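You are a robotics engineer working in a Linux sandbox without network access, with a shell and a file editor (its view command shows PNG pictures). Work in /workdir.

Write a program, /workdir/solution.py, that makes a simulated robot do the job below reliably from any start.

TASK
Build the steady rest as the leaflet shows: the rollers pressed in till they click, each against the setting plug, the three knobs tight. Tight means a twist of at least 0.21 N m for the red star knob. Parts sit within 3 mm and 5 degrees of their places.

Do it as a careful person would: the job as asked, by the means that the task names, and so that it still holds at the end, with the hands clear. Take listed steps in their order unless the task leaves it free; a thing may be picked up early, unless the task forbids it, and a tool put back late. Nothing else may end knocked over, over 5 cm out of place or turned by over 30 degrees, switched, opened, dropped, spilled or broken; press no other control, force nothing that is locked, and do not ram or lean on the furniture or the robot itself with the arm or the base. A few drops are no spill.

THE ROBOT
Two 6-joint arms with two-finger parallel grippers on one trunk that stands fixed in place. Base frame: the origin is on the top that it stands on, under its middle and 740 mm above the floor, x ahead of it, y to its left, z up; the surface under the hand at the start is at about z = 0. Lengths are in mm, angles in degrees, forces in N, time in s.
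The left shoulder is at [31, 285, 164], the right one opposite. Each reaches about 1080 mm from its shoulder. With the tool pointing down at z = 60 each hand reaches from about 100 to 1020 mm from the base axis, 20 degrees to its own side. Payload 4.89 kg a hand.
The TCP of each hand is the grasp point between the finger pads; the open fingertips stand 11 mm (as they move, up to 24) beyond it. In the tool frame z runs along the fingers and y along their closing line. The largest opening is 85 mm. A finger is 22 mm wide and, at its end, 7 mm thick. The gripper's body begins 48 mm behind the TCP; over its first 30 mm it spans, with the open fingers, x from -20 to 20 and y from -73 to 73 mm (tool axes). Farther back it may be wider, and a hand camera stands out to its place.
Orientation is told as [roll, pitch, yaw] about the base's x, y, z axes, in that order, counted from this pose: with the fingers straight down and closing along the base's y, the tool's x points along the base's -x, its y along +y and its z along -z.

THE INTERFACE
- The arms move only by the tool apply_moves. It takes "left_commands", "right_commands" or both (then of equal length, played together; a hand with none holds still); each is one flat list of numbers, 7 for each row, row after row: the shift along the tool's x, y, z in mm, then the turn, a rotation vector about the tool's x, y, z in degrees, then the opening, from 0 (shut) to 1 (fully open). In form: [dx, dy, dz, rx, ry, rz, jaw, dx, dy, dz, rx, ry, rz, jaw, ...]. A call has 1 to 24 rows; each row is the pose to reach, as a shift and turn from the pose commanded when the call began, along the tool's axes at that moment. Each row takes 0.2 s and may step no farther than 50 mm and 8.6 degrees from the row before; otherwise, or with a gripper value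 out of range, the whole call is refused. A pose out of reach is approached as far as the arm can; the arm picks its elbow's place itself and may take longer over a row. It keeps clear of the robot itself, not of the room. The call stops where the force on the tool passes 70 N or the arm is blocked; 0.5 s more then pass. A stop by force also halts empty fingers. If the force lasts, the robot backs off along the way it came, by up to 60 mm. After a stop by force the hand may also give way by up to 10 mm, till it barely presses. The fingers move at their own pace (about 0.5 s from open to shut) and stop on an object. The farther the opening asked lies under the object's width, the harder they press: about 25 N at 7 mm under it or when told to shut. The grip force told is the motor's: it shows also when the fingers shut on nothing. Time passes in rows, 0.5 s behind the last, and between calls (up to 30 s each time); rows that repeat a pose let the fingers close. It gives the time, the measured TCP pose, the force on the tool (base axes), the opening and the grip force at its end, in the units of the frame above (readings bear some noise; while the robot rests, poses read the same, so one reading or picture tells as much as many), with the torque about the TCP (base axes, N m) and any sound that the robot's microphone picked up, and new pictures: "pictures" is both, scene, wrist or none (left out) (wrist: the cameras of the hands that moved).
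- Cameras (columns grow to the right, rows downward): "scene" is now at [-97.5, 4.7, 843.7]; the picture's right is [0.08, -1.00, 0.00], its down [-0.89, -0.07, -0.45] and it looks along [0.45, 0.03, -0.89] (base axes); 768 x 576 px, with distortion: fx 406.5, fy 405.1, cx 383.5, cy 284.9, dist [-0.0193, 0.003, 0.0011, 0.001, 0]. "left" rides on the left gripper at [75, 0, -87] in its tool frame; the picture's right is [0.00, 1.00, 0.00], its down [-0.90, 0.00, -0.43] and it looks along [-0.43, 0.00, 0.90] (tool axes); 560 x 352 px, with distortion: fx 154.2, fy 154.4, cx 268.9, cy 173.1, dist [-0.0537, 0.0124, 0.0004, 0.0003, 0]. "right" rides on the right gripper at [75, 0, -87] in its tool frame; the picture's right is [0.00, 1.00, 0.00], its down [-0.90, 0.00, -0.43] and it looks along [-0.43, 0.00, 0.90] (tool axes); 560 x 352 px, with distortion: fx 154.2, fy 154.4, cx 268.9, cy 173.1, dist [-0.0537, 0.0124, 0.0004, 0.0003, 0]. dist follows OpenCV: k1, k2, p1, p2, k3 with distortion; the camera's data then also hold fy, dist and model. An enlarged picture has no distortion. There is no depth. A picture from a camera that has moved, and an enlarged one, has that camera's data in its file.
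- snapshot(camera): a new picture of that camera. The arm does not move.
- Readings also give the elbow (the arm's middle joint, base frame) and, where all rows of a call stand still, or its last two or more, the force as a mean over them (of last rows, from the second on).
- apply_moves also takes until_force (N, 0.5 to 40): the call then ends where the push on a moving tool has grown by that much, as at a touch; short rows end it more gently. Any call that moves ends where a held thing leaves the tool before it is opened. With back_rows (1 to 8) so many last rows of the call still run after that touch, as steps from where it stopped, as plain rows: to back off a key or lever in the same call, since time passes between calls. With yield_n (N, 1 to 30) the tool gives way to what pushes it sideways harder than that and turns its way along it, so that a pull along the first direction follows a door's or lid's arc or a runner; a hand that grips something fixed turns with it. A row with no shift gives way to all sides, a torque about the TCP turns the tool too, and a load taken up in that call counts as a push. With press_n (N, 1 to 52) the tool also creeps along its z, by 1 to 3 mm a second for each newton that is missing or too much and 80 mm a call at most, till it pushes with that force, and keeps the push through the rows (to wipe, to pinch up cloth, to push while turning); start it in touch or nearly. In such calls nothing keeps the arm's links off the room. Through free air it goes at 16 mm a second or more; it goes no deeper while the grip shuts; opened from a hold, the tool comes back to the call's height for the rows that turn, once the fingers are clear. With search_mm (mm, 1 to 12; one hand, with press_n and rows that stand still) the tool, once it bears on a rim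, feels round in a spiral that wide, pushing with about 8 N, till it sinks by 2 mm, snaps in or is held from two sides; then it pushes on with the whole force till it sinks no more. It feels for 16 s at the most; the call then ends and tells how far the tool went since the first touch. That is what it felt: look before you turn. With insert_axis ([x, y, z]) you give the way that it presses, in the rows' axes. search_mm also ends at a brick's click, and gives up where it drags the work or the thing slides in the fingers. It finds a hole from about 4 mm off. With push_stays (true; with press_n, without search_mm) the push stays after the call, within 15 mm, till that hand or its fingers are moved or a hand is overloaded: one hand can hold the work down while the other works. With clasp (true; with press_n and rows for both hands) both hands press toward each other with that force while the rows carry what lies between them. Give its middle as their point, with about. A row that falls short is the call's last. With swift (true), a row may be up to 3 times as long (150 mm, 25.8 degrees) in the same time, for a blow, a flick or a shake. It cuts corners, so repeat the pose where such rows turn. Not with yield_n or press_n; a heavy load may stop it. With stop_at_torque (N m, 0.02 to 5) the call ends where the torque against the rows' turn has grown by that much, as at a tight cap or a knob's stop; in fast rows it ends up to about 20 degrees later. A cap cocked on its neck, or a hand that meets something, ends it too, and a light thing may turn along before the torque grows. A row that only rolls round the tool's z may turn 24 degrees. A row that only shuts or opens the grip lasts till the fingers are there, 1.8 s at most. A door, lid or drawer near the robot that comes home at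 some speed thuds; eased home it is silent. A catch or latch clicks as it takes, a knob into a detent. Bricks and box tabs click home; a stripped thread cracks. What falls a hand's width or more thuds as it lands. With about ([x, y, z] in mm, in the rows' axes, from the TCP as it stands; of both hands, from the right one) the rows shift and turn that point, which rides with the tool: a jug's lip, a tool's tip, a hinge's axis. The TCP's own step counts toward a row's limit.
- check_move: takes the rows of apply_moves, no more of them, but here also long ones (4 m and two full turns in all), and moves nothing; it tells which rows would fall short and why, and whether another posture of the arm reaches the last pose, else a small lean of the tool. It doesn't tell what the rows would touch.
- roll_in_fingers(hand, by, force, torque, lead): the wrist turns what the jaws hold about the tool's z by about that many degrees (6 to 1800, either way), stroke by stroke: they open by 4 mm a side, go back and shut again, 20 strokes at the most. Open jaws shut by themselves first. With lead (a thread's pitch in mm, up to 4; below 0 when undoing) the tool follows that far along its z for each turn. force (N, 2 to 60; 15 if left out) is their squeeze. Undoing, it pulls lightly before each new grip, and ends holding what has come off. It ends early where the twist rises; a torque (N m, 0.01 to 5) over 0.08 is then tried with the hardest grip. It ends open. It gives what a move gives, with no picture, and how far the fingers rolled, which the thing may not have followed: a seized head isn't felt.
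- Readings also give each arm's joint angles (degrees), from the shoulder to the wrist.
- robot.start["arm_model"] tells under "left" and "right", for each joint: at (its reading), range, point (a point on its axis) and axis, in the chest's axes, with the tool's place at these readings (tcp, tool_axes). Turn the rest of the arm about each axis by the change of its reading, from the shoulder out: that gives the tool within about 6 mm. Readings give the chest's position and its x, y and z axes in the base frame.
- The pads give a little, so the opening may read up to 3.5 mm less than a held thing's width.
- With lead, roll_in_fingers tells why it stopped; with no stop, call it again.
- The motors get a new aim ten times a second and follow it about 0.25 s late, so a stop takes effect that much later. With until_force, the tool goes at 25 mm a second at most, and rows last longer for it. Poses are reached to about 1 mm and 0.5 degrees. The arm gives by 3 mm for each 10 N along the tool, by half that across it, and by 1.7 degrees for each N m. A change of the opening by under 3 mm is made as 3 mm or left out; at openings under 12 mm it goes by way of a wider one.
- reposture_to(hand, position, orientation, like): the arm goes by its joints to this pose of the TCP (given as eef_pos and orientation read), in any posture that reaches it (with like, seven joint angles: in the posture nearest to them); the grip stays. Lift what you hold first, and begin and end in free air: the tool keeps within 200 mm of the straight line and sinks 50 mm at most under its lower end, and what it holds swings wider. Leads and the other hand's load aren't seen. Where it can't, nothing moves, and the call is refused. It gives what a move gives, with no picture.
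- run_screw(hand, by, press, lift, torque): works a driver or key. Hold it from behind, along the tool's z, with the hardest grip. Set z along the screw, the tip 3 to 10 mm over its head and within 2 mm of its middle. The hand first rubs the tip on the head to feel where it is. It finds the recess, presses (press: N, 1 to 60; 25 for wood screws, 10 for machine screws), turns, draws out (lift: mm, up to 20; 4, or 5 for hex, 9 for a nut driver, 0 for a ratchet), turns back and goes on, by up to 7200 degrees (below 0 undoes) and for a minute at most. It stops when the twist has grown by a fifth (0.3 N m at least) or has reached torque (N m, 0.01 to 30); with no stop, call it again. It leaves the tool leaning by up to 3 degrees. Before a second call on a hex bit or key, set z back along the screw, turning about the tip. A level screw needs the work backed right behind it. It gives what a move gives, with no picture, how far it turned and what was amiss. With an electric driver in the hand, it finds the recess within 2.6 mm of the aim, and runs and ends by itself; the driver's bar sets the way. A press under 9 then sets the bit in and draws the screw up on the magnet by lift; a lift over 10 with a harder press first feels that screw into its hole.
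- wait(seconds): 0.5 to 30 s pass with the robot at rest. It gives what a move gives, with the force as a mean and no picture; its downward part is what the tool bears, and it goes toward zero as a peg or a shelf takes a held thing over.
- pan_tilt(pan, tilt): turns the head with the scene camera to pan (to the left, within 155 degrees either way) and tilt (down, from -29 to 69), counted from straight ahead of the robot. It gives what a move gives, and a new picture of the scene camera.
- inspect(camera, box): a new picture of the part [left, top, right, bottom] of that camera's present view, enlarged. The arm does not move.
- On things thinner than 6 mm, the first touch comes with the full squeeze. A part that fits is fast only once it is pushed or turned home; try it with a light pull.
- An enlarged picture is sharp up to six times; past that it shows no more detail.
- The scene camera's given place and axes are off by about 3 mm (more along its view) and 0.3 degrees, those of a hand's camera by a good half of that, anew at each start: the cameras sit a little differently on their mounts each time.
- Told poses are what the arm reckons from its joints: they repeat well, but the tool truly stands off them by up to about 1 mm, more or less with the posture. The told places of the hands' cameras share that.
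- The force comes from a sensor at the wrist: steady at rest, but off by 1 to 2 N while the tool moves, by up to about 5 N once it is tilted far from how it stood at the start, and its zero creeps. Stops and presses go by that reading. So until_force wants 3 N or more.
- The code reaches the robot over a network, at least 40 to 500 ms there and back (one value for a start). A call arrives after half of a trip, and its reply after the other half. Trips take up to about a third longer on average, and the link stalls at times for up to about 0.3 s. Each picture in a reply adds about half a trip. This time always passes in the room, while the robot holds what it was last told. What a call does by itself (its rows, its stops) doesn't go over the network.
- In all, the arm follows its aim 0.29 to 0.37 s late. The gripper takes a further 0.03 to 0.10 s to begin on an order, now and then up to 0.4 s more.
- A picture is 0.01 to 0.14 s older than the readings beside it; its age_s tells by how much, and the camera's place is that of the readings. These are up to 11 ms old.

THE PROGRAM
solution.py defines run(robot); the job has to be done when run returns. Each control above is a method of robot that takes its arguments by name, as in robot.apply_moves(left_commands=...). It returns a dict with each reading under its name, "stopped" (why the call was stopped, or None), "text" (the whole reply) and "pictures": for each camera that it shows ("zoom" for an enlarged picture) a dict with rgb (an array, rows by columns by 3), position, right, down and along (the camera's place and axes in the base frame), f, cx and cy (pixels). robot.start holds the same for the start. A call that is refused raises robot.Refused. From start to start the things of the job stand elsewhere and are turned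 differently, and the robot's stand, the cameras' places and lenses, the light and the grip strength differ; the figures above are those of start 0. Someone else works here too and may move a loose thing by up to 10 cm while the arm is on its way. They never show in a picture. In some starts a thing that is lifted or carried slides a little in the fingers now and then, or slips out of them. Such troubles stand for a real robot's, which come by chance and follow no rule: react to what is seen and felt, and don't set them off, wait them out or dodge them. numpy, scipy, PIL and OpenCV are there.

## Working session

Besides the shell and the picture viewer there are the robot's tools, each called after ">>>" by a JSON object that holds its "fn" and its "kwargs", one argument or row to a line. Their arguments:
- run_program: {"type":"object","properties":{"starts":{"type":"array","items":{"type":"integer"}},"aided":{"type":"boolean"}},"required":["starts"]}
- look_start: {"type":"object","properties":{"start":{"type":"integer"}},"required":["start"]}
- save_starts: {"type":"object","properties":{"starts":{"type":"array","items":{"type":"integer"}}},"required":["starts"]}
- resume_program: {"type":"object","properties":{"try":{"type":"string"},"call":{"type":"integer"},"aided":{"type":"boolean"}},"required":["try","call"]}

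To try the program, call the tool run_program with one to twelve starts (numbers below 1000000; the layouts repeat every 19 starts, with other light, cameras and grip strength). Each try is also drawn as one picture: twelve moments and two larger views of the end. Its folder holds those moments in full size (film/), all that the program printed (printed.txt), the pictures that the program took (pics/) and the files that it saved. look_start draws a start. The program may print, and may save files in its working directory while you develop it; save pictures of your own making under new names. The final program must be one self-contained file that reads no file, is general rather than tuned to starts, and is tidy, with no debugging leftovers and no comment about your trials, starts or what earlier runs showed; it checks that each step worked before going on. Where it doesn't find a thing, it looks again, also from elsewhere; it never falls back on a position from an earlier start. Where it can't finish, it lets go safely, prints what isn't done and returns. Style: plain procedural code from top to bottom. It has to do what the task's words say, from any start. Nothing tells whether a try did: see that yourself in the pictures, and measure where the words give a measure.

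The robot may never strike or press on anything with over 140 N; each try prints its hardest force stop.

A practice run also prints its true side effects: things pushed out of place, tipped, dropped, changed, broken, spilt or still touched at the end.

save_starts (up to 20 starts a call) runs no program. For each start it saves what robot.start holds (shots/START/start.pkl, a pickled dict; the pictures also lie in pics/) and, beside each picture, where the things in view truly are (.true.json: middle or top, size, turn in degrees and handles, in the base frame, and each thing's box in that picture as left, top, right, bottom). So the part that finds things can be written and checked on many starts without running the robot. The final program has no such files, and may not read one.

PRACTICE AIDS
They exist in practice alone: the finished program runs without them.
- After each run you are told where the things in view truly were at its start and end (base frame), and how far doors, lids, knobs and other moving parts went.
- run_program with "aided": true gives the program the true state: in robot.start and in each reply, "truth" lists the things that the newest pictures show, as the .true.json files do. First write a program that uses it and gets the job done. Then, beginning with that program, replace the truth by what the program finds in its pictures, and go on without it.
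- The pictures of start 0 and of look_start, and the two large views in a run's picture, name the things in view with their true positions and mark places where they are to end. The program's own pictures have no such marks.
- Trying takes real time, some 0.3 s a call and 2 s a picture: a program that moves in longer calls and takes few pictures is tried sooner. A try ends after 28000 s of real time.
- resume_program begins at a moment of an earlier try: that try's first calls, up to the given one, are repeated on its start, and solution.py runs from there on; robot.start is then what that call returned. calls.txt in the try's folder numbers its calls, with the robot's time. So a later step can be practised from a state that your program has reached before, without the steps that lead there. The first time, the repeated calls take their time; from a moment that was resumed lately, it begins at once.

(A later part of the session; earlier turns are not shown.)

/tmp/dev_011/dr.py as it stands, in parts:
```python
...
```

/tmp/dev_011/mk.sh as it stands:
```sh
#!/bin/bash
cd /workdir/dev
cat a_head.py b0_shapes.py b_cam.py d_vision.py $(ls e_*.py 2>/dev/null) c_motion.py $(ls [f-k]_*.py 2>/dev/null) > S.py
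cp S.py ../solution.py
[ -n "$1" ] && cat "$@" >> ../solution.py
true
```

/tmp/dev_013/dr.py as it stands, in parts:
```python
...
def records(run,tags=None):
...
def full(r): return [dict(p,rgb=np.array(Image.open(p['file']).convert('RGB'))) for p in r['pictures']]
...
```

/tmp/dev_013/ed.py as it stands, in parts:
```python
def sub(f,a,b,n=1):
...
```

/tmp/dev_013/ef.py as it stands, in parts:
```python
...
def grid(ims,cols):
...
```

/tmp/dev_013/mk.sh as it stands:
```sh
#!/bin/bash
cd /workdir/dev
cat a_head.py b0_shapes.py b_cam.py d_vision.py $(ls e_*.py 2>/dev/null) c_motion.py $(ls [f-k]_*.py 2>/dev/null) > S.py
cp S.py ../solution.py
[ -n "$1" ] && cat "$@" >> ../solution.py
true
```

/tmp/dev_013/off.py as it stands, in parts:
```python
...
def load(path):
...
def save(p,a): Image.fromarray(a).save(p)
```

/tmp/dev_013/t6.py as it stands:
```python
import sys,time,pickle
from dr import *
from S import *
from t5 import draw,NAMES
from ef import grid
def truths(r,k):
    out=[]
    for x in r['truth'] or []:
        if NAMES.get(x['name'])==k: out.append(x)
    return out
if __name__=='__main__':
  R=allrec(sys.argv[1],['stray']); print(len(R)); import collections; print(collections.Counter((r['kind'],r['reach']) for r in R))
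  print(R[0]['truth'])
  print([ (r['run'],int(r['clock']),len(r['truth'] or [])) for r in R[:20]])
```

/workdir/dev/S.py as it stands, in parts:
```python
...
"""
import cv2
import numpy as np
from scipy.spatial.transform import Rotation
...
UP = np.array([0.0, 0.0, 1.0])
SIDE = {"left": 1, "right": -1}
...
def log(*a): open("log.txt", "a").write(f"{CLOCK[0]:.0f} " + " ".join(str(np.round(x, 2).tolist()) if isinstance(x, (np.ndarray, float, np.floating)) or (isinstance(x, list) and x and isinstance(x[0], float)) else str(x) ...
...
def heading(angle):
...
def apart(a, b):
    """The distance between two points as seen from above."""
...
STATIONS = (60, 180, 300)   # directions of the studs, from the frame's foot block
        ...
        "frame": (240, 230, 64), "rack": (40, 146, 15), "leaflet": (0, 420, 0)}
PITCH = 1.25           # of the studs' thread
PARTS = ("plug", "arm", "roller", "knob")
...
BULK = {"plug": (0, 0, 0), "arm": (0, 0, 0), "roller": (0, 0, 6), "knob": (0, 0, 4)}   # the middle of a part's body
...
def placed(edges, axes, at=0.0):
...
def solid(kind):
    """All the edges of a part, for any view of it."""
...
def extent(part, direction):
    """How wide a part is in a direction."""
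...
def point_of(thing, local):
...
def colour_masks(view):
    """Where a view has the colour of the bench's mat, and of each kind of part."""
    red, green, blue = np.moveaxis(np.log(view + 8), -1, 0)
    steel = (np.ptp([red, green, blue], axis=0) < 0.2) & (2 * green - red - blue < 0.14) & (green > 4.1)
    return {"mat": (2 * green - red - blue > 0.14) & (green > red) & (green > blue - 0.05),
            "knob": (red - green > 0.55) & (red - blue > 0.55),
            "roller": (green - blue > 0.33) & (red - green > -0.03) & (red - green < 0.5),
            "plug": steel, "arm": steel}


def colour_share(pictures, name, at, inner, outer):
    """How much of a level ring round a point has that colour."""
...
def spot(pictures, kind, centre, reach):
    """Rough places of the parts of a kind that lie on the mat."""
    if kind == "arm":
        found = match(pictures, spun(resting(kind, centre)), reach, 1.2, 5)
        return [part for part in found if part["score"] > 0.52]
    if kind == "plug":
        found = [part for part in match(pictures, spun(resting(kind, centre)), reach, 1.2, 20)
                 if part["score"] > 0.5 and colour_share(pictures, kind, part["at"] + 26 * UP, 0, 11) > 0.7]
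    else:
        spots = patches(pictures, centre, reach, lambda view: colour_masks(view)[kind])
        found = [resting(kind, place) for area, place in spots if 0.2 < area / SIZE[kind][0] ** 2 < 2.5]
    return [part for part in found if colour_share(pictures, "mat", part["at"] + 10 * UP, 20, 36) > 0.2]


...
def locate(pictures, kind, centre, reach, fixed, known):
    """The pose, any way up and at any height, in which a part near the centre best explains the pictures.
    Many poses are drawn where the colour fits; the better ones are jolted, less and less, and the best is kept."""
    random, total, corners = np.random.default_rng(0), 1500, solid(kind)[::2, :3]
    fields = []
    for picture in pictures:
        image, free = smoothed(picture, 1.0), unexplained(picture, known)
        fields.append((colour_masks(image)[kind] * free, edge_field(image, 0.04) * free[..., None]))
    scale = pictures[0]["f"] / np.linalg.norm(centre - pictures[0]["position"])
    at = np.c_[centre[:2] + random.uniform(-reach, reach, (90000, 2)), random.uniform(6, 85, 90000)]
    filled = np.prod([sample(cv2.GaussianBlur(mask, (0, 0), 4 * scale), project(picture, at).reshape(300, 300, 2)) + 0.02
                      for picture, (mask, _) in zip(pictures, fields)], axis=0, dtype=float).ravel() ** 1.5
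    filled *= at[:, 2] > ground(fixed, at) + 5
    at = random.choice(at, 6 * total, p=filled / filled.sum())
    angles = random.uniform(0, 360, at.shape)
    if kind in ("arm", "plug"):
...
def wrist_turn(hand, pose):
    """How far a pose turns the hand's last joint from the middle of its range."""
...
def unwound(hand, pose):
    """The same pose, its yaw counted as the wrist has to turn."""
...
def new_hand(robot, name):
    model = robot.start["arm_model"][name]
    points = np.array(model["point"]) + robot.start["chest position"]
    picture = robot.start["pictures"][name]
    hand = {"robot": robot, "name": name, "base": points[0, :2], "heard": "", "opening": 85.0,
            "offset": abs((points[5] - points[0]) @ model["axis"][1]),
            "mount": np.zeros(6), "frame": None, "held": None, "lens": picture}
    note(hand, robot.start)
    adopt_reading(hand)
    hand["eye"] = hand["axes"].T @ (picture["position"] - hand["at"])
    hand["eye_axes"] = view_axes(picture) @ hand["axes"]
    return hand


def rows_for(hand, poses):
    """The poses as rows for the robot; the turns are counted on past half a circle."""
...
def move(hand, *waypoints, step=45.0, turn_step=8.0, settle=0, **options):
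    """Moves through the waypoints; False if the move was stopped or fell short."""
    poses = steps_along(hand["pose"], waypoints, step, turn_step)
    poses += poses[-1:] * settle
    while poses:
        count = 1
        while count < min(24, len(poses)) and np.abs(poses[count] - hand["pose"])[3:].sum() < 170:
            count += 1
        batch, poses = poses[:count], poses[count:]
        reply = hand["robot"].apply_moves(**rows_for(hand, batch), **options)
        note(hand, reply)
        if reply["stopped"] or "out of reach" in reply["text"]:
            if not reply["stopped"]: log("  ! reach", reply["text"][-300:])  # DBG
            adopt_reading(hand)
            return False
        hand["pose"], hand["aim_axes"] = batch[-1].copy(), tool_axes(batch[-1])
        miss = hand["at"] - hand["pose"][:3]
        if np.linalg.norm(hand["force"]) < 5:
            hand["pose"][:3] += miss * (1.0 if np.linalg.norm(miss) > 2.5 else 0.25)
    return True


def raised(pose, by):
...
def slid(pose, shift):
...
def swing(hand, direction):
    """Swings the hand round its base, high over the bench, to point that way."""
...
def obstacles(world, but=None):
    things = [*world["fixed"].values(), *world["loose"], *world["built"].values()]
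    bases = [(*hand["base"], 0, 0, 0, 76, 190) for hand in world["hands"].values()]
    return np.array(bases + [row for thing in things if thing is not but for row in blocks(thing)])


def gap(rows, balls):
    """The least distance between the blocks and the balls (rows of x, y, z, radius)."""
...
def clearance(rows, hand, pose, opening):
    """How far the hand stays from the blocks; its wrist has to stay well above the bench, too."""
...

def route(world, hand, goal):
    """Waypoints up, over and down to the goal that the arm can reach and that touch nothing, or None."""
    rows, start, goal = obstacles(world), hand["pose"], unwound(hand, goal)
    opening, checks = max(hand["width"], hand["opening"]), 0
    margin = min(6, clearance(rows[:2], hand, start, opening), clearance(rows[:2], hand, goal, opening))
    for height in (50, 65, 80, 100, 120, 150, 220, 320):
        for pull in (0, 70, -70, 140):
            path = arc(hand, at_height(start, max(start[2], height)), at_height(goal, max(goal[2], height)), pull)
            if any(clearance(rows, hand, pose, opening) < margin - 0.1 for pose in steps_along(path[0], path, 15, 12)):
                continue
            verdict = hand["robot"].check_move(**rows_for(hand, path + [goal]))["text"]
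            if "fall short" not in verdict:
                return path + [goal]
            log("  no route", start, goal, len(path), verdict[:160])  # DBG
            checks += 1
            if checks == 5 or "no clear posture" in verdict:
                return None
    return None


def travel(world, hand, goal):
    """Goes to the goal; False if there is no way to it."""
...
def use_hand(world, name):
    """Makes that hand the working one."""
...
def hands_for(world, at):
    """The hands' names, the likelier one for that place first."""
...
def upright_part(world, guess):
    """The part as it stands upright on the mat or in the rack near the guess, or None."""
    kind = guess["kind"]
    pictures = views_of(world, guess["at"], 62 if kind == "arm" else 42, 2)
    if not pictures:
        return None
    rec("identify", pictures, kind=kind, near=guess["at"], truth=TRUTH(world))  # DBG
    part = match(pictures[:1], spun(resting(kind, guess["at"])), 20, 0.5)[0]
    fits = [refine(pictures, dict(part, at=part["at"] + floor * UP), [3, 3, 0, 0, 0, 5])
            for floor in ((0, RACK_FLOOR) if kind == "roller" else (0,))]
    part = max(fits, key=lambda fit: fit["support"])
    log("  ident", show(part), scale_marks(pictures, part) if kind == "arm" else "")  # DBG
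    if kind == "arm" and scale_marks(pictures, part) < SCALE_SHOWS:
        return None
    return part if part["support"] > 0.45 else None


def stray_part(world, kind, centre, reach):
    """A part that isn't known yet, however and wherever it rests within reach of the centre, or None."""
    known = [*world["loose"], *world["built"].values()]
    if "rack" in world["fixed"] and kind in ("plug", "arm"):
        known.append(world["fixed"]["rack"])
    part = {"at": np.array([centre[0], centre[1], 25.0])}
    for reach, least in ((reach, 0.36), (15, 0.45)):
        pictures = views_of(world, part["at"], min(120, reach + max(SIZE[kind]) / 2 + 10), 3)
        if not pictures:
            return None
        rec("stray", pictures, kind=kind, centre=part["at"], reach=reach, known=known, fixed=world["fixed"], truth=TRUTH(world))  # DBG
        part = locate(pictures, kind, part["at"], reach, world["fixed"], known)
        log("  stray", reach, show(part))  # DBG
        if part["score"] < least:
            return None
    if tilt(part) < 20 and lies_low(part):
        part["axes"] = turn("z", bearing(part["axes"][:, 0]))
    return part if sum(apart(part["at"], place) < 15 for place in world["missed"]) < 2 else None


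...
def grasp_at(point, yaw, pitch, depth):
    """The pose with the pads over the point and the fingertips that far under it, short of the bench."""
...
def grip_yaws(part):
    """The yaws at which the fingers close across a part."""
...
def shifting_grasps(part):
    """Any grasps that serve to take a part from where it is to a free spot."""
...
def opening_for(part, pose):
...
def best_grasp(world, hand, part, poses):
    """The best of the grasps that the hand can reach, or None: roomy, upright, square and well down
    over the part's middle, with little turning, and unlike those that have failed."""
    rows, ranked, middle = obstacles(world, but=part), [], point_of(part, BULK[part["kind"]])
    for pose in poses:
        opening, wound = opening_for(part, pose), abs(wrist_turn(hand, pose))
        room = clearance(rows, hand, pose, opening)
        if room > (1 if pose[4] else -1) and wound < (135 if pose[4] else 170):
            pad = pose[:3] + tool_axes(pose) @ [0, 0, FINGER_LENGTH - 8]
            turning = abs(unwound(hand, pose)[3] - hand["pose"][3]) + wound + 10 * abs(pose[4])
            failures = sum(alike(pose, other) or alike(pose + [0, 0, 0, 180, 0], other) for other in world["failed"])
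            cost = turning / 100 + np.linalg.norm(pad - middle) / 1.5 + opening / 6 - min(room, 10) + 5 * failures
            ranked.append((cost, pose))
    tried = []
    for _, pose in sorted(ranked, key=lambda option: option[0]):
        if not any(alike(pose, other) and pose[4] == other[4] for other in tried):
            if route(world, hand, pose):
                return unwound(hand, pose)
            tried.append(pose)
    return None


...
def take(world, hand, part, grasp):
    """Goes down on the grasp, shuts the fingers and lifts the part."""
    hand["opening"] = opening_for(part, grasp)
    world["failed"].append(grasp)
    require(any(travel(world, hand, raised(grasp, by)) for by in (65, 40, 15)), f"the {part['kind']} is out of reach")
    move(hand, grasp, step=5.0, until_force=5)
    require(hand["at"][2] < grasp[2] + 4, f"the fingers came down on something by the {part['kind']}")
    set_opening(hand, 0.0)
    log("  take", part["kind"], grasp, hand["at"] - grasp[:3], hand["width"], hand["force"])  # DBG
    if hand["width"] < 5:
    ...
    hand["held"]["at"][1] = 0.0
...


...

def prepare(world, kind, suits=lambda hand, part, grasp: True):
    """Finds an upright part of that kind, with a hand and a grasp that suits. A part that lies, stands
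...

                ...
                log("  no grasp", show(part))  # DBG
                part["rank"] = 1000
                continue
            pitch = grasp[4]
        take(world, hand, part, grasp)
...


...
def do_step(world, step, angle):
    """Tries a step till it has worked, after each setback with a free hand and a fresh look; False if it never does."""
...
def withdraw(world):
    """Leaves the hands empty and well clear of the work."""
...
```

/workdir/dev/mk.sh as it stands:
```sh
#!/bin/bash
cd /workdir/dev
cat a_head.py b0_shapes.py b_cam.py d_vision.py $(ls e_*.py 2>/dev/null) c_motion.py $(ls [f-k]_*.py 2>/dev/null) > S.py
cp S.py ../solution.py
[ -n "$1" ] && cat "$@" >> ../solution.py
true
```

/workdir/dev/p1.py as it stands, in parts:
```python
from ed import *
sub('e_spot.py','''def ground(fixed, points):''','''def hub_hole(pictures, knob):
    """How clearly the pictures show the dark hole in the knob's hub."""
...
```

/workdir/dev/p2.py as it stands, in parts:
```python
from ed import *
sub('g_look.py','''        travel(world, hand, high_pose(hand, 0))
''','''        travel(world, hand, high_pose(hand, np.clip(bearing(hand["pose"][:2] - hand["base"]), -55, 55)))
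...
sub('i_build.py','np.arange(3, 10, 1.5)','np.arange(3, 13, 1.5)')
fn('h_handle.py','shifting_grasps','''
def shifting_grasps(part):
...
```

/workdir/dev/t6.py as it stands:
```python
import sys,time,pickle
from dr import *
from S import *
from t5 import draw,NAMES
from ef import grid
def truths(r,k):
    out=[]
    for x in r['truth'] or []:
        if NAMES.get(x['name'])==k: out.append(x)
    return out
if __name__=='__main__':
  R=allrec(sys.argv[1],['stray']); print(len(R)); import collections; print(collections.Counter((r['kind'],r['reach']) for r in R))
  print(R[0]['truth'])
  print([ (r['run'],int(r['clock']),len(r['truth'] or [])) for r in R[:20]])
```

```bash
cd /workdir/dev && grep -v "no route" ../runs/016_start6/log.txt | grep -v "^[a-z]" | awk '$1>1250' | cut -c1-210 | head -50; grep -n "row 1 steps" -B6 ../runs/016_start6/log.txt | head -20 | cut -c1-250
```

```text
1264   stray 40 roller[260.3, 163.1, 42.7]y25.8t91.2s0.20u0.00
1279   stray 110 roller[375.0, 163.0, 56.7]y139.1t26.5s0.26u0.00
1293   stray 110 roller[335.9, 239.8, 32.9]y37.6t98.7s0.26u0.00
1308   stray 110 roller[375.5, 165.0, 55.2]y-66.0t21.3s0.36u0.00
1323   stray 110 roller[476.2, 163.6, 22.1]y-97.0t81.8s0.35u0.00
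1338   stray 110 roller[310.8, 296.8, 30.3]y152.2t63.7s0.27u0.00
1353   stray 110 roller[477.4, 264.2, 45.2]y90.8t88.9s0.31u0.00
1367   stray 110 roller[300.1, 90.5, 42.9]y-81.2t120.2s0.25u0.00
1381   stray 110 roller[458.1, -25.2, 15.3]y106.5t80.8s0.33u0.00
1420   stray 110 roller[213.7, 140.3, 63.7]y-41.1t119.6s0.20u0.00
1460   stray 110 roller[534.6, 270.6, 9.3]y-84.8t79.5s0.24u0.00
1476   stray 110 roller[145.6, 433.1, 29.4]y-77.0t90.0s0.21u0.00
1491   stray 110 roller[64.2, -4.6, 81.6]y-86.9t85.0s0.25u0.00
1511   stray 110 roller[540.9, 326.9, 17.5]y70.3t92.0s0.24u0.00
1526   stray 110 roller[755.9, -101.9, 73.5]y19.8t43.6s0.26u0.00
1545   stray 110 roller[177.4, 434.1, 30.5]y-122.5t51.6s0.18u0.00
1560   stray 110 roller[394.7, 440.2, 97.2]y-135.1t94.8s0.16u0.00
1583   stray 110 roller[375.7, -129.5, 68.2]y126.2t53.3s0.21u0.00
1599   stray 110 roller[458.4, -75.0, 14.4]y-131.2t80.8s0.33u0.00
1621   stray 110 roller[32.7, 425.4, 57.4]y-26.0t131.1s0.23u0.00
1638   stray 110 roller[626.7, 435.0, 77.9]y-73.7t127.5s0.19u0.00
1660   stray 110 roller[62.7, -60.6, 46.6]y-113.8t101.8s0.16u0.00
1696   stray 110 roller[681.5, -66.6, 38.5]y-142.0t67.0s0.18u0.00
1696 SETBACK no loose roller is to be found
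1718 survey ['frame[356.4, 191.4, 32.0]y0.0t0.0s0.45u0.38', 'leaflet[540.4, 185.5, 0.0]y-5.0t0.0s0.84u0.00', 'rack[446.1, -73.7, 7.5]y0.1t0.0s0.80u0.81', 'knob[309.8, -153.3, 12.0]y0.0t0.0s0.00u0.00', 'knob[320
1718 changes [[350.0, 161.0], [361.0, 232.0], [245.0, 195.0], [113.0, 438.0], [407.0, 179.0], [425.0, 76.0]]
1718 STEP set_roller 300
1745   seat roller[379.5, 164.9, 47.0]y-59.3t0.0s0.66u0.33 [3.6, 5.5, 0.0] | dz -0.42 tilt 0.76 u 0.31
1756   stray 40 roller[376.4, 165.3, 53.5]y-24.8t9.1s0.30u0.00
1771   stray 40 roller[322.2, 215.8, 37.3]y-113.4t90.7s0.29u0.00
1786   stray 40 roller[250.1, 239.5, 27.0]y-141.2t80.9s0.20u0.00
1839   stray 110 roller[578.7, -55.5, 62.5]y155.3t75.0s0.20u0.00
1857   stray 110 roller[358.2, 246.0, 30.9]y-77.7t109.4s0.27u0.00
1875 survey ['frame[356.4, 191.3, 32.0]y0.0t0.0s0.45u0.37', 'leaflet[538.4, 185.4, 0.0]y-5.0t0.0s0.84u0.00', 'rack[446.1, -73.7, 7.5]y0.1t0.0s0.80u0.80', 'knob[309.8, -153.3, 12.0]y0.0t0.0s0.00u0.00', 'knob[320
1875 changes [[351.0, 161.0], [360.0, 231.0], [244.0, 195.0], [112.0, 437.0], [407.0, 179.0], [425.0, 76.0], [286.0, 212.0]]
1905   stray 40 roller[374.7, 163.9, 54.9]y144.4t18.4s0.35u0.00
1920   stray 40 roller[362.0, 236.3, 36.2]y168.3t98.4s0.31u0.00
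1934   stray 40 roller[248.9, 225.5, 25.9]y-102.5t96.9s0.20u0.00
1992   stray 110 roller[653.6, -56.3, 29.9]y-135.9t69.2s0.20u0.00
2010   stray 110 roller[378.9, 165.7, 57.6]y-125.6t20.1s0.26u0.00
2010 SETBACK no loose roller is to be found
2031 survey ['frame[356.4, 191.3, 32.0]y0.0t0.0s0.45u0.37', 'leaflet[538.4, 185.4, 0.0]y-5.0t0.0s0.84u0.00', 'rack[446.1, -73.8, 7.5]y0.1t0.0s0.80u0.81', 'knob[309.8, -153.3, 12.0]y0.0t0.0s0.00u0.00', 'knob[320
2031 changes [[350.0, 161.0], [360.0, 231.0], [245.0, 195.0], [112.0, 437.0], [407.0, 179.0], [425.0, 76.0], [283.0, 212.0]]
2031 STEP set_roller 300
2057   seat roller[379.5, 165.0, 47.0]y-59.3t0.0s0.67u0.33 [3.53, 5.56, 0.0] | dz -0.27 tilt 0.79 u 0.32
2069   stray 40 roller[376.1, 164.8, 53.4]y-43.6t11.0s0.29u0.00
2084   stray 40 roller[400.1, 211.3, 37.8]y-62.6t90.3s0.28u0.00
2099   stray 40 roller[249.6, 237.8, 26.9]y-113.0t80.1s0.20u0.00
2137   stray 110 roller[323.4, 213.1, 55.0]y-111.6t81.5s0.26u0.00
2152   stray 110 roller[375.1, 163.0, 56.3]y58.3t27.1s0.25u0.00
429-2502   no route [221.8, 434.2, 119.2, 60.0, 0.0] [222.23, 437.05, 120.0, -60.0, 0.0] 3 right hand would fall short: row 2, 3, 4 (row 2: the arm would meet the other arm; short by 71.0 mm and 60.0 degrees; no clear posture reaches the last pose fr
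430-2502   no route [221.8, 434.2, 119.2, 60.0, 0.0] [190.01, 514.83, 120.0, -60.0, 0.0] 4 right hand would fall short: row 2, 3, 4, 5 (row 2: the arm would meet the other arm; short by 87.0 mm and 40.0 degrees; no clear posture reaches the last pose
431-2502   no route [221.8, 434.2, 119.2, 60.0, 0.0] [222.23, 437.05, 120.0, -30.0, 0.0] 3 right hand would fall short: row 2, 3, 4 (row 2: the arm would meet the other arm; short by 71.0 mm and 46.0 degrees; no clear posture reaches the last pose fr
432-2502   no route [221.8, 434.2, 119.2, 60.0, 0.0] [190.01, 514.83, 120.0, 120.0, 0.0] 3 right hand would fall short: row 2, 3, 4 (row 2: the arm would meet the other arm; short by 43.0 mm and 30.0 degrees; no clear posture reaches the last pose fr
433-2502   no route [221.8, 434.2, 119.2, 60.0, 0.0] [190.01, 359.27, 120.0, 30.0, 0.0] 3 right hand would fall short: row 2, 3, 4 (row 2: the arm would meet the other arm; short by 25.0 mm and 10.0 degrees; no clear posture reaches the last pose fro
434-2502   no route [221.8, 434.2, 119.2, 60.0, 0.0] [190.01, 359.27, 120.0, 210.0, 0.0] 4 right hand would fall short: row 2, 3, 4, 5 (row 2: the arm would meet the other arm; short by 35.0 mm and 50.0 degrees; no clear posture reaches the last pose
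435:2513 SETBACK row 1 steps farther than a row can; nothing moved
--
437-2522 changes [[351.0, 161.0], [361.0, 232.0], [245.0, 196.0], [192.0, -581.0], [112.0, 438.0], [407.0, 179.0], [425.0, 76.0], [282.0, 211.0]]
438-2522 STEP set_roller 300
439-2547   seat roller[380.5, 165.0, 47.0]y-59.3t0.0s0.64u0.28 [4.05, 6.41, 0.0] | dz -1.38 tilt 2.8 u 0.33
440-2558   stray 40 roller[375.7, 165.1, 53.9]y-110.4t12.4s0.29u0.00
441-2573   stray 40 roller[399.4, 212.4, 37.5]y-58.6t90.6s0.28u0.00
442-2588   stray 40 roller[248.3, 166.2, 39.3]y-82.6t90.1s0.19u0.00
443:2598 SETBACK row 1 steps farther than a row can; nothing moved
--
455-2660   no route [360.07, 231.19, 119.88, -90.0, 0.0] [189.94, 514.63, 120.0, -30.0, 0.0] 6 right hand would fall short: row 5, 6, 7 (row 5: the arm would meet the other arm; short by 43.0 mm and 8.0 degrees; no clear posture reaches the last pose
456-2660   no route [360.07, 231.19, 119.88, -90.0, 0.0] [189.94, 359.07, 120.0, 30.0, 0.0] 5 right hand would fall short: row 5, 6 (row 5: the arm would meet the other arm; short by 6.0 mm and 3.0 degrees; no clear posture reaches the last pose from
457-2660   no route [360.07, 231.19, 119.88, -90.0, 0.0] [189.94, 514.63, 120.0, 120.0, 0.0] 8 right hand would fall short: row 7, 8, 9 (row 7: the arm would meet the robot's body; short by 34.0 mm and 21.0 degrees; no clear posture reaches the last 
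458-2660   no route [360.07, 231.19, 119.88, -90.0, 0.0] [189.94, 514.63, 120.0, -60.0, 0.0] 6 right hand would fall short: row 5, 6, 7 (row 5: the arm would meet the other arm; short by 34.0 mm and 3.0 degrees; no clear posture reaches the last pose
```

```bash
cd /workdir/dev && grep -v "no route" ../runs/016_start7/log.txt | grep -v "^[a-z]" | awk '$1>700' | grep -v "changes\|survey" | cut -c1-170 | head -75
```

```text
703   stray 40 roller[254.1, -5.8, 37.0]y21.9t95.5s0.27u0.00
719   stray 40 roller[172.4, 9.9, 41.7]y-2.4t82.2s0.22u0.00
735   stray 110 roller[221.8, -0.3, 31.7]y143.9t113.2s0.30u0.00
750   stray 110 roller[258.9, 82.6, 39.2]y175.3t64.2s0.30u0.00
762   ident roller[350.9, -225.1, 16.0]y0.0t0.0s0.71u0.56 
770   take roller [350.94, -225.06, 44.0, -0.0, 0.0] [0.76, 0.16, 0.3] 22.1 [-0.6, 0.6, 1.1]
776   held roller [0.74, 0.17, -0.0] 0.0 0.83 | [0.49, 0.17, 0.27] -0.36 0.84
776   arm arm[292.3, 97.2, 39.0]y59.7t0.0s0.26u0.42 [-1.23, 0.05, 0.0]
783   insert roller [0.2, 0.06, 28.9] [-0.1, -0.04, 28.6] [-0.6, -0.5, 1.4]
783   ! None stopped in row 3 (right hand): it sank and bears again, or is held from two sides; the commanded pose is now the measured one [276.5, 66.1, 94.7]
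790   feel [1.5, -1.44, 19.8] [-0.3, 0.2, 0.7]
790 SETBACK the roller doesn't go into its hole
799   set down [270.77, 226.01, 40.41, 60.58, -0.9] [270.8, 226.0, 40.6] [-0.1, 0.4, 1.5]
815 STEP set_roller 60
843   seat roller[286.7, 76.6, 47.0]y59.7t0.0s0.27u0.20 [15.16, -5.61, 0.0] | dz 0.95 tilt 0.85 u 0.22
856   stray 40 roller[343.3, -225.1, 15.0]y-82.9t69.8s0.24u0.00
873   stray 40 roller[260.3, -6.0, 37.6]y-174.9t94.3s0.27u0.00
889   stray 40 roller[298.9, 67.0, 36.2]y-46.2t99.9s0.27u0.00
904   stray 40 roller[284.2, 73.8, 53.6]y116.1t55.3s0.30u0.00
919   stray 110 roller[302.7, 59.5, 44.8]y119.1t89.9s0.28u0.00
934   stray 110 roller[300.5, 59.4, 41.8]y150.4t84.1s0.30u0.00
945   ident roller[270.8, 224.8, 12.0]y0.0t0.0s0.72u0.63 
953   take roller [270.8, 224.83, 40.0, 0.0, 0.0] [-0.1, -0.23, 0.0] 21.6 [-0.4, 0.2, 0.9]
958   held roller [0.33, -0.25, 0.0] 0.0 0.81 | [0.39, -0.25, -0.16] -0.23 0.83
958   arm arm[294.2, 99.4, 39.0]y60.9t0.0s0.29u0.45 [2.58, 1.84, 0.0]
966   insert roller [0.11, -0.48, 27.2] [0.11, -0.68, 20.3] [-0.8, -0.2, 1.6]
966   ! None stopped in row 3 (right hand): it sank and bears again, or is held from two sides; the commanded pose is now the measured one [275.9, 69.3, 82.1]
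977   feel [-0.89, 0.82, 7.4] [-0.3, -0.1, 0.6]
977 SETBACK the roller doesn't go into its hole
987   set down [269.89, 225.32, 40.04, 60.58, -0.1] [269.8, 225.4, 40.0] [-0.3, -0.1, 1.1]
1003 STEP set_roller 60
1031   seat roller[276.0, 69.7, 47.0]y60.9t0.0s0.26u0.19 [0.94, 1.45, 0.0] | dz -0.47 tilt 0.64 u 0.2
1044   stray 40 roller[342.8, -224.1, 9.5]y73.7t85.8s0.24u0.00
1061   stray 40 roller[289.5, 83.0, 56.1]y107.8t56.8s0.29u0.00
1076   stray 40 roller[254.2, -5.7, 37.1]y-61.0t96.1s0.27u0.00
1093   stray 40 roller[152.1, -4.2, 26.3]y121.7t101.6s0.22u0.00
1109   stray 110 roller[221.3, 81.2, 32.4]y76.4t102.0s0.29u0.00
1124   stray 110 roller[300.5, 58.8, 43.7]y133.2t82.2s0.28u0.00
1134   ident roller[270.6, 225.1, 12.0]y0.0t0.0s0.71u0.67 
1142   take roller [270.57, 225.11, 40.0, 0.0, 0.0] [-0.37, 0.19, 0.1] 21.6 [-0.2, 0.3, 1.0]
1147   held roller [0.49, -0.22, -0.0] -0.0 0.83 | [0.61, -0.22, -0.2] -0.08 0.84
1147   arm arm[294.1, 100.1, 39.0]y59.9t0.0s0.39u0.49 [-0.6, 0.97, 0.0]
1156   insert roller [-0.35, -0.14, 12.9] [0.25, -0.24, 7.5] [-1.0, 0.0, 2.2]
1156   ! None stopped in row 3 (right hand): it sank and bears again, or is held from two sides; the commanded pose is now the measured one [277.5, 69.0, 81.1]
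1165   feel [1.45, -0.34, 6.1] [-1.0, -0.1, 0.9]
1165 SETBACK the roller doesn't go into its hole
1174   set down [269.82, 225.13, 40.14, 60.58, -0.2] [270.1, 225.1, 40.0] [-0.4, -0.1, 1.1]
1190 STEP set_roller 60
1217   seat roller[276.0, 68.5, 47.0]y59.9t0.0s0.29u0.18 [-0.6, -0.16, 0.0] | dz -1.03 tilt 0.56 u 0.21
1230   stray 40 roller[343.4, -225.2, 15.0]y137.8t69.8s0.24u0.00
1246   stray 40 roller[292.1, 84.6, 54.3]y-124.5t54.7s0.26u0.00
1260   stray 40 roller[291.9, 85.5, 56.0]y-44.0t56.0s0.30u0.00
1274   stray 40 roller[255.6, -6.1, 37.9]y5.1t96.6s0.26u0.00
1288   stray 110 roller[304.6, 55.9, 46.3]y110.8t90.0s0.27u0.00
1302   stray 110 roller[300.3, 59.4, 42.4]y110.1t82.2s0.28u0.00
1311   ident roller[271.1, 225.0, 12.0]y-0.0t0.0s0.72u0.66 
1319   take roller [271.11, 224.98, 40.0, -0.0, 0.0] [0.59, 0.12, 0.9] 22.1 [-0.6, 0.1, 1.5]
1323   held roller [0.59, -0.17, -0.0] -0.0 0.82 | [0.76, -0.17, -0.32] -0.24 0.84
1323   arm arm[294.9, 100.7, 39.0]y60.9t0.0s0.42u0.52 [1.3, 0.29, 0.0]
1331   insert roller [0.77, 0.08, 13.5] [-0.03, 0.18, 8.9] [-1.2, -0.1, 1.6]
1331   ! None stopped in row 3 (right hand): it sank and bears again, or is held from two sides; the commanded pose is now the measured one [276.7, 70.2, 76.8]
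1338   feel [-1.03, -0.22, 1.1] [-0.4, -0.2, 1.0]
1340   press 3.0 [0.0, 0.1, -0.3] [-1.5, -1.0, 5.6] 
1341   press 4.5 [0.1, 0.2, -0.4] [-2.0, -2.6, 10.9] 
1342   press 6.0 [0.1, 0.2, -0.4] [-2.4, -3.2, 13.6] 
1344   press 7.5 [0.2, 0.3, -0.6] [-3.3, -4.1, 17.9] 
1344   ! snap None [277.2, 70.7, 75.4]
1345   press 9.0 [0.3, 0.4, -1.6] [-3.8, -4.9, 19.3] snap
1354   seat roller[277.0, 69.2, 47.0]y60.9t0.0s0.69u0.66 [-0.41, 0.38, 0.0] | dz 0.44 tilt 0.62 u 0.65
1354 DONE roller 1
1354 STEP set_roller 180
1363   ident roller[320.2, -282.8, 12.0]y-0.0t0.0s0.83u0.71 
1372   take roller [320.21, -282.76, 40.0, -0.0, 0.0] [-0.21, -0.14, -0.1] 21.6 [0.0, -0.3, 1.1]
1378 DROP False [307.25, -96.94, 120.0, 0.14, -0.12]
1378 SETBACK dropped
```

```bash
cd /workdir/dev && cat > t13.py <<'EOF'
from t6 import *
ims=[]
for run,kind,c,n in (('016_start6','roller',(376,165),1),('016_start7','roller',(293,85),2)):
    R=[r for r in records(run,['stray']) if r['kind']==kind and r['reach']==40 and apart(r['centre'],c)<30]
    for r in R[:n]:
        T=sorted(truths(r,kind),key=lambda t:apart(t['centre'],c))
        print(run,r['clock'],r['centre'],T[0] if T else None)
        for p in full(r): ims.append(cv2.resize(p['rgb'],(448,282)))
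Image.fromarray(grid(ims,3)).save('../view/a.png')
EOF
python t13.py
```

```text
016_start6 1065.5 [350.29497569 160.45056726  25.        ] {'name': 'bronze roller', 'centre': [376.0, 165.0, 54.0], 'size': [22.0, 22.0, 24.0], 'yaw': -134.0, 'tilt': 14, 'foot_top_z': [39.0, 69.0]}
016_start7 672.5 [264.5244123   78.24231465  25.        ] {'name': 'bronze roller', 'centre': [279.0, 69.0, 53.0], 'size': [22.0, 22.0, 24.0], 'yaw': -124.0, 'tilt': 43, 'foot_top_z': [35.0, 71.0]}
016_start7 1061.1 [265.05141844  78.05496454  25.        ] {'name': 'bronze roller', 'centre': [289.0, 82.0, 55.0], 'size': [22.0, 22.0, 24.0], 'yaw': -118.0, 'tilt': 60, 'foot_top_z': [38.0, 72.0]}
```

View /workdir/view/a.png

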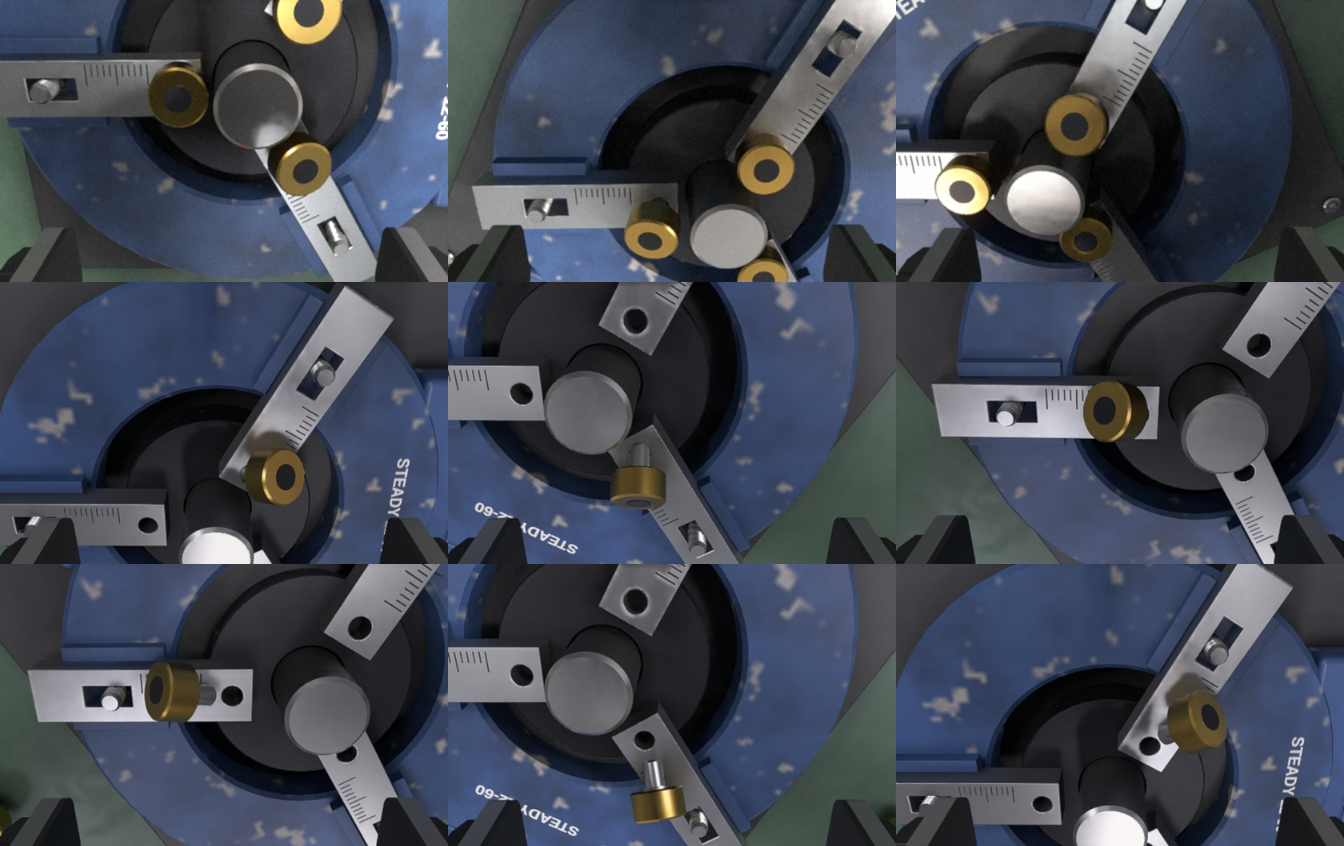

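```bash
cd /workdir/dev && grep -n "row 1 steps" -B12 ../runs/016_start6/log.txt | grep -v "no route" | cut -c1-200 | head -30; grep -n -i "refus\|farther" ../runs/016_start6/calls.txt | head -5 | cut -c1-400; sed -n 1,3p ../runs/016_start6/calls.txt | cut -c1-300; grep -n "! reach" -B3 -A8 ../runs/016_start15/log.txt | head -24 | cut -c1-330
```

```text
423-2477   stray 40 roller[356.7, 236.3, 36.2]y173.9t98.7s0.31u0.00
424-2492   stray 40 roller[249.9, 230.7, 27.4]y67.0t100.4s0.21u0.00
435:2513 SETBACK row 1 steps farther than a row can; nothing moved
436-2522 survey ['frame[356.4, 191.3, 32.0]y0.0t0.0s0.45u0.37', 'leaflet[538.4, 185.4, 0.0]y-5.0t0.0s0.84u0.00', 'rack[446.1, -73.8, 7.5]y0.1t0.0s0.80u0.80', 'knob[309.8, -153.3, 12.0]y0.0t0.0s0.00u0.
437-2522 changes [[351.0, 161.0], [361.0, 232.0], [245.0, 196.0], [192.0, -581.0], [112.0, 438.0], [407.0, 179.0], [425.0, 76.0], [282.0, 211.0]]
438-2522 STEP set_roller 300
439-2547   seat roller[380.5, 165.0, 47.0]y-59.3t0.0s0.64u0.28 [4.05, 6.41, 0.0] | dz -1.38 tilt 2.8 u 0.33
440-2558   stray 40 roller[375.7, 165.1, 53.9]y-110.4t12.4s0.29u0.00
441-2573   stray 40 roller[399.4, 212.4, 37.5]y-58.6t90.6s0.28u0.00
442-2588   stray 40 roller[248.3, 166.2, 39.3]y-82.6t90.1s0.19u0.00
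443:2598 SETBACK row 1 steps farther than a row can; nothing moved
--
449-2660   stray 40 roller[322.7, 216.8, 37.4]y-121.0t90.5s0.28u0.00
461:2676 SETBACK row 1 steps farther than a row can; nothing moved
1 5.6 s apply_moves
2 7.6 s apply_moves
3 13.2 s apply_moves
67-494   no route [489.98, 419.72, 400.15, 18.16, 0.0] [176.81, 355.97, 23.7, -103.21, 55.0] 7 left hand would fall short: row 7, 8 (row 7: the arm would meet the robot's body; short by 14.0 mm and 4.0 degrees; no clear posture reaches the last pose from 
68-494   no route [489.98, 419.72, 400.15, 18.16, 0.0] [163.22, 329.42, 26.92, -88.21, 30.0] 7 left hand would fall short: row 8 (row 8: the arm would meet the robot's body; short by 17.0 mm and 0.0 degrees; no clear posture reaches the last pose from her
69-494   no route [489.98, 419.72, 400.15, 18.16, 0.0] [163.22, 329.42, 26.92, 91.79, -30.0] 6 left hand would fall short: row 7 (row 7: the arm would meet the robot's body; short by 17.0 mm and 0.0 degrees; no clear posture reaches the last pose from her
70:503   ! reach r_force: 0.0
71-right_joint angles: [-157.8, -10.5, 0.0, 92.0, 81.6, 89.9, 0.2]
72-right_elbow: [134.0, -397.1, 582.0]
73-left joints allow a turn about the tool's z of: [0.0, -40.0]
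74-chest position: [0.1, -0.1, 164.2]
75-chest axes: [[1.0, 0.0, 0.0], [0.0, 1.0, 0.0], [0.0, 0.0, 1.0]]
76-head pan, tilt: [0.1, 62.1]
77-503 SETBACK the fingers came down on something by the arm
78:506   ! reach r_force: 0.0
79-right_joint angles: [-157.8, -10.5, 0.0, 92.0, 81.6, 89.9, 0.2]
80-right_elbow: [134.0, -397.1, 582.0]
81-left joints allow a turn about the tool's z of: [0.0, -30.0]
82-chest position: [0.1, -0.1, 164.2]
83-chest axes: [[1.0, 0.0, 0.0], [0.0, 1.0, 0.0], [0.0, 0.0, 1.0]]
84-head pan, tilt: [0.1, 62.1]
85-518 survey ['frame[360.7, 197.1, 32.0]y0.3t0.0s0.46u0.31', 'leaflet[576.7, 156.0, 0.0]y0.0t0.0s0.86u0.00', 'rack[451.6, -67.5, 7.5]y0.1t0.0s0.81u0.80', 'arm[170.0, 358.8, 7.0]y64.0t0.0s0.69u0.00', 'roller[403.2, -72.6, 12.0]y0.0t0.0s0.00u0.00', 'roller[443.3, -223.9, 12.0]y0.0t0.0s0.00u0.00', 'roller[509.0, -60.0, 12.0]y0.0t0
86-518 changes [[339.0, 226.0], [248.0, 199.0], [420.0, 185.0], [414.0, 221.0], [428.0, 302.0]]
--
101-577   no route [490.3, 420.02, 399.8, 18.16, 0.0] [176.98, 355.96, 23.7, -103.23, 55.0] 7 left hand would fall short: row 7, 8 (row 7: the arm would meet the robot's body; short by 14.0 mm and 4.0 degrees; no clear posture reaches the last pose from 
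102-577   no route [490.3, 420.02, 399.8, 18.16, 0.0] [163.38, 329.41, 26.92, -88.23, 30.0] 7 left hand would fall short: row 8 (row 8: the arm would meet the robot's body; short by 14.0 mm and 0.0 degrees; no clear posture reaches the last pose from her
103-577   no route [490.3, 420.02, 399.8, 18.16, 0.0] [163.38, 329.41, 26.92, 91.77, -30.0] 6 left hand would fall short: row 7 (row 7: the arm would meet the robot's body; short by 24.0 mm and 0.0 degrees; no clear posture reaches the last pose from her
```

```bash
cd /workdir/dev && awk '$2>2500 && $2<2525' ../runs/016_start6/calls.txt | tail -22 | tr '\n' ';'; echo; grep -n "  ! " ../runs/016_start6/log.txt | cut -c1-200; sed -n 425,428p ../runs/016_start6/log.txt | cut -c1-250; ls ../runs/016_start6
```

```text
1532 2501.8 s apply_moves;1533 2501.9 s inspect;1534 2502.0 s check_move;1535 2502.3 s check_move;1536 2502.4 s check_move;1537 2502.5 s check_move;1538 2502.6 s check_move;1539 2502.7 s check_move;1540 2502.8 s check_move;1541 2502.9 s check_move;1542 2503.0 s check_move;1543 2507.6 s apply_moves;1544 2513.3 s apply_moves;1545 2514.8 s apply_moves;1546 2516.1 s apply_moves;1547 2516.2 s check_move;1548 2517.4 s apply_moves;1549 2521.9 s apply_moves;1550 2523.0 s pan_tilt;1551 2523.2 s inspect;1552 2523.3 s inspect;
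57:458   ! None stopped in row 4 (left hand): the held thing left the tool; the commanded pose is now the measured one [425.0, 408.3, 120.2]
79:658   ! None stopped in row 3 (right hand): it sank and bears again, or is held from two sides; the commanded pose is now the measured one [383.1, 149.2, 56.9]
96:762   ! None stopped in row 3 (right hand): it sank and bears again, or is held from two sides; the commanded pose is now the measured one [375.7, 220.2, 76.6]
102:776   ! snap None [376.5, 220.4, 75.1]
130:983   ! snap None [332.4, 190.0, 82.8]
2492   no route [244.99, 194.97, 120.05, 210.0, 0.0] [190.01, 514.83, 120.0, 90.0, 0.0] 7 right hand would fall short: row 5, 6, 7, 8 (row 5: the arm would meet the robot's body; short by 22.0 mm and 10.0 degrees; no clear posture reaches the last po
2492   no route [244.99, 194.97, 120.05, 210.0, 0.0] [190.01, 514.83, 120.0, 0.0, 0.0] 8 right hand would fall short: row 6, 7, 8, 9 (row 6: the arm would meet the other arm; short by 24.0 mm and 16.0 degrees; no clear posture reaches the last pose 
2502   no route [221.8, 434.2, 119.2, 60.0, 0.0] [190.01, 514.83, 120.0, -30.0, 0.0] 4 right hand would fall short: row 2, 3, 4, 5 (row 2: the arm would meet the other arm; short by 87.0 mm and 30.0 degrees; no clear posture reaches the last pose 
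2502   no route [221.8, 434.2, 119.2, 60.0, 0.0] [190.01, 514.83, 120.0, 150.0, 0.0] 4 right hand would fall short: row 2, 3, 4, 5 (row 2: the arm would meet the other arm; short by 29.0 mm and 30.0 degrees; no clear posture reaches the last pose 
calls.txt
film
film.png
log.txt
pics
printed.txt
rec.pkl
solution.py
```

```bash
cd /workdir/dev && cat > p3.py <<'EOF'
from ed import *
sub('c_motion.py','if np.linalg.norm(hand["force"]) < 5:','if not poses and np.linalg.norm(hand["force"]) < 5:')
sub('g_look.py','''    known = [*world["loose"], *world["built"].values()]
    if "rack" in world["fixed"] and kind in ("plug", "arm"):
        known.append(world["fixed"]["rack"])
''','''    things = [*world["fixed"].values(), *world["loose"], *world["built"].values()]
    known = [thing for thing in things if COLOUR.get(thing["kind"]) == COLOUR[kind]]
''')
sub('b0_shapes.py','''PITCH = 1.25 ''','''COLOUR = {"plug": "steel", "arm": "steel", "rack": "steel", "roller": "bronze", "knob": "red"}
PITCH = 1.25 ''')
sub('e_spot.py','''    steel = (np.ptp([red, green, blue], axis=0) < 0.2) & (2 * green - red - blue < 0.14) & (green > 4.1)
''','')
sub('e_spot.py','''            "knob": (red''','''            "red": (red''')
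sub('e_spot.py','''            "roller": (green''','''            "bronze": (green''')
sub('e_spot.py','''            "plug": steel, "arm": steel}''','''            "steel": (np.ptp([red, green, blue], axis=0) < 0.2) & (2 * green - red - blue < 0.14) & (green > 4.1)}''')
sub('e_spot.py','of the bench\'s mat, and of each kind of part.','of the bench\'s mat, and the colours of the parts.')
sub('e_spot.py','colour_share(pictures, kind, part','colour_share(pictures, "steel", part')
sub('e_spot.py','colour_masks(view)[kind]','colour_masks(view)[COLOUR[kind]]')
sub('e_spot.py','colour_masks(image)[kind]','colour_masks(image)[COLOUR[kind]]')
sub('g_look.py','''part["support"] > 0.45 else None''','''part["support"] > (0.6 if kind == "arm" else 0.45) else None''')
sub('f_route.py','''def route(world, hand, goal):
    """Waypoints up, over and down to the goal that the arm can reach and that touch nothing, or None."""
''','''def route(world, hand, goal, slack=0.0):
    """Waypoints up, over and down to the goal that touch nothing and that the arm can reach,
    with slack to spare round the goal; or None."""
''')
sub('f_route.py','''    margin = min(6,''','''    around = [slid(goal, slack * heading(way)) for way in range(0, 360, 90) if slack]
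    margin = min(6,''')
sub('f_route.py','rows_for(hand, path + [goal]))','rows_for(hand, path + [goal] + around))')
sub('h_handle.py','if route(world, hand, pose):','if route(world, hand, pose, slack=12):')
sub('h_handle.py','''    world["failed"].append(grasp)
''','''    world["failed"].append(grasp)
    log("  grasp", hand["name"], grasp)  # DBG
''')
sub('h_handle.py','''def prepare(world,''','''def nudge(world, part):
    """Pushes a part that is too hemmed in to be gripped to where it can be, with the shut fingers."""
    hand, body = use_hand(world, hands_for(world, part["at"])[0]), point_of(part, BULK[part["kind"]])
    rows, balls = obstacles(world, but=part), placed(solid(part["kind"])[:, :6], part["axes"], part["at"])[:, :4]
    balls[:, 3] = 0
    walls = rows[rows[:, 6] > balls[:, 2].min() + 4]
    hand["opening"] = 0.0
    for length, way, depth in product((30, 60, 110), grip_yaws(part)[0] + np.arange(0, 360, 15), (4, 0, -3)):
        ahead = heading(way)
        pose = grasp_at(body - (extent(part, ahead) / 2 + 14) * ahead, way, 0, depth)
        pose[3] += 180 * (abs(wrist_turn(hand, pose)) > 90)
        pose, shifts = unwound(hand, pose), np.outer(np.linspace(0, length, length // 8), ahead)
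        if any(clearance(rows, hand, slid(pose, shift), 0) < 0
               or gap(walls, balls + [*shift, 0]) < min(0, gap(walls, balls)) - 3 for shift in shifts):
            continue
        pushed = dict(part, at=part["at"] + shifts[-1])
        grasps = [grasp for grasp in shifting_grasps(pushed) if clearance(rows, hand, grasp, opening_for(part, grasp)) > 4]
        if grasps and travel(world, hand, raised(pose, 65)):
            if move(hand, pose, step=5.0, until_force=5):
                move(hand, slid(pose, shifts[-1] + 3 * ahead), step=3.0, until_force=8)
                part["at"] = part["at"] + (hand["at"] - pose[:3]) * [1, 1, 0]
            log("  nudge", length, pose, hand["at"] - pose[:3], hand["force"])  # DBG
            move(hand, raised(slid(hand["pose"], -3 * ahead), 40), step=10.0)
            return


def prepare(world,''')
sub('h_handle.py','''                part["rank"] = 1000
''','''                part["rank"] = 1000
                nudge(world, part)
''')
sub('a_head.py','import cv2\n','from itertools import product\n\nimport cv2\n')
EOF
python p3.py && cat > x_resume.py <<'EOF'


def run(robot):
    world = {"robot": robot, "hands": {name: new_hand(robot, name) for name in SIDE}, "hand": None,
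             "fixed": {}, "loose": [], "built": {}, "clicked": set(STATIONS), "failed": [], "first look": None, "last place": []}
    for name, hand in world["hands"].items():
        swing(hand, 140 * SIDE[name])
    steps = [("the plug", set_plug, 0)]
    for kind, step in (("arm", set_arm), ("roller", set_roller), ("knob", set_knob)):
        steps += [(f"{kind} {number}", step, angle) for number, angle in enumerate(STATIONS, 1)]
    for name, step, angle in steps[:UPTO]:
        def again(world, angle, _): step(world, angle, True)
        if not do_step(world, again, angle):
            log("GAVE UP", name)
            break
        log("DONE", name)
    withdraw(world)


UPTO = 4
EOF
./mk.sh x_resume.py; python lint.py S.py; grep -n "pan_tilt" ../runs/016_start0/calls.txt | head -4 | tr '\n' ';'; echo; grep -n "pan_tilt" ../runs/016_start9/calls.txt | head -6 | tr '\n' ';'; echo;  grep -n "pan_tilt" ../runs/016_start15/calls.txt | head -6 | tr '\n' ';'; grep -n "DONE\|DROP" ../runs/016_start15/log.txt | cut -c1-60; grep -n "DONE\|DROP" ../runs/016_start9/log.txt | cut -c1-60
```

```text
unused top: []
long: [482, 539, 555, 1083, 1088, 1223, 1277, 1365, 1632]
5:5 17.3 s pan_tilt;42:42 88.8 s pan_tilt;219:219 376.1 s pan_tilt;491:491 884.6 s pan_tilt;
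5:5 19.1 s pan_tilt;42:42 91.7 s pan_tilt;171:171 320.5 s pan_tilt;323:323 582.8 s pan_tilt;543:543 1089.2 s pan_tilt;712:712 1504.4 s pan_tilt;
5:5 18.5 s pan_tilt;72:72 144.2 s pan_tilt;232:232 433.2 s pan_tilt;282:282 518.8 s pan_tilt;331:331 603.6 s pan_tilt;382:382 687.6 s pan_tilt;10:99 DONE the plug
15:126 DROP False [204.51, 216.27, 120.0, -41.03, 0.04]
40:344 DONE arm 1
46:415 DROP True [312.11, 190.59, 67.66, -179.92, -0.1]
52:462 DONE arm 2
7:75 DROP False [314.35, -51.48, 98.67, 42.59, -0.09]
26:280 DONE the plug
30:303 DROP False [247.9, 66.57, 120.0, 29.2, -0.08]
50:505 DONE arm 1
56:568 DROP False [382.36, 141.89, 120.0, -65.22, 0.15]
69:700 DONE arm 2
```

```bash
cd /workdir/dev && python - <<'EOF'
import pickle,glob,numpy as np
s=pickle.load(open(glob.glob('../shots/*/start.pkl')[0],'rb'))
m={k:{a:np.round(np.array(v[a]),3).tolist() for a in ('point','axis')} for k,v in s['arm_model'].items() if k in('left','right')}
t=open('x_resume.py').read()
t=t.replace('def run(robot):\n','def run(robot):\n    robot.start.setdefault("arm_model", %r)\n    for name in SIDE:\n        robot.start.setdefault("pictures", {})[name] = robot.snapshot(camera=name)["pictures"][name]\n'%m)
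open('x_resume.py','w').write(t)
EOF
./mk.sh x_resume.py
```

```text
(no output)
```

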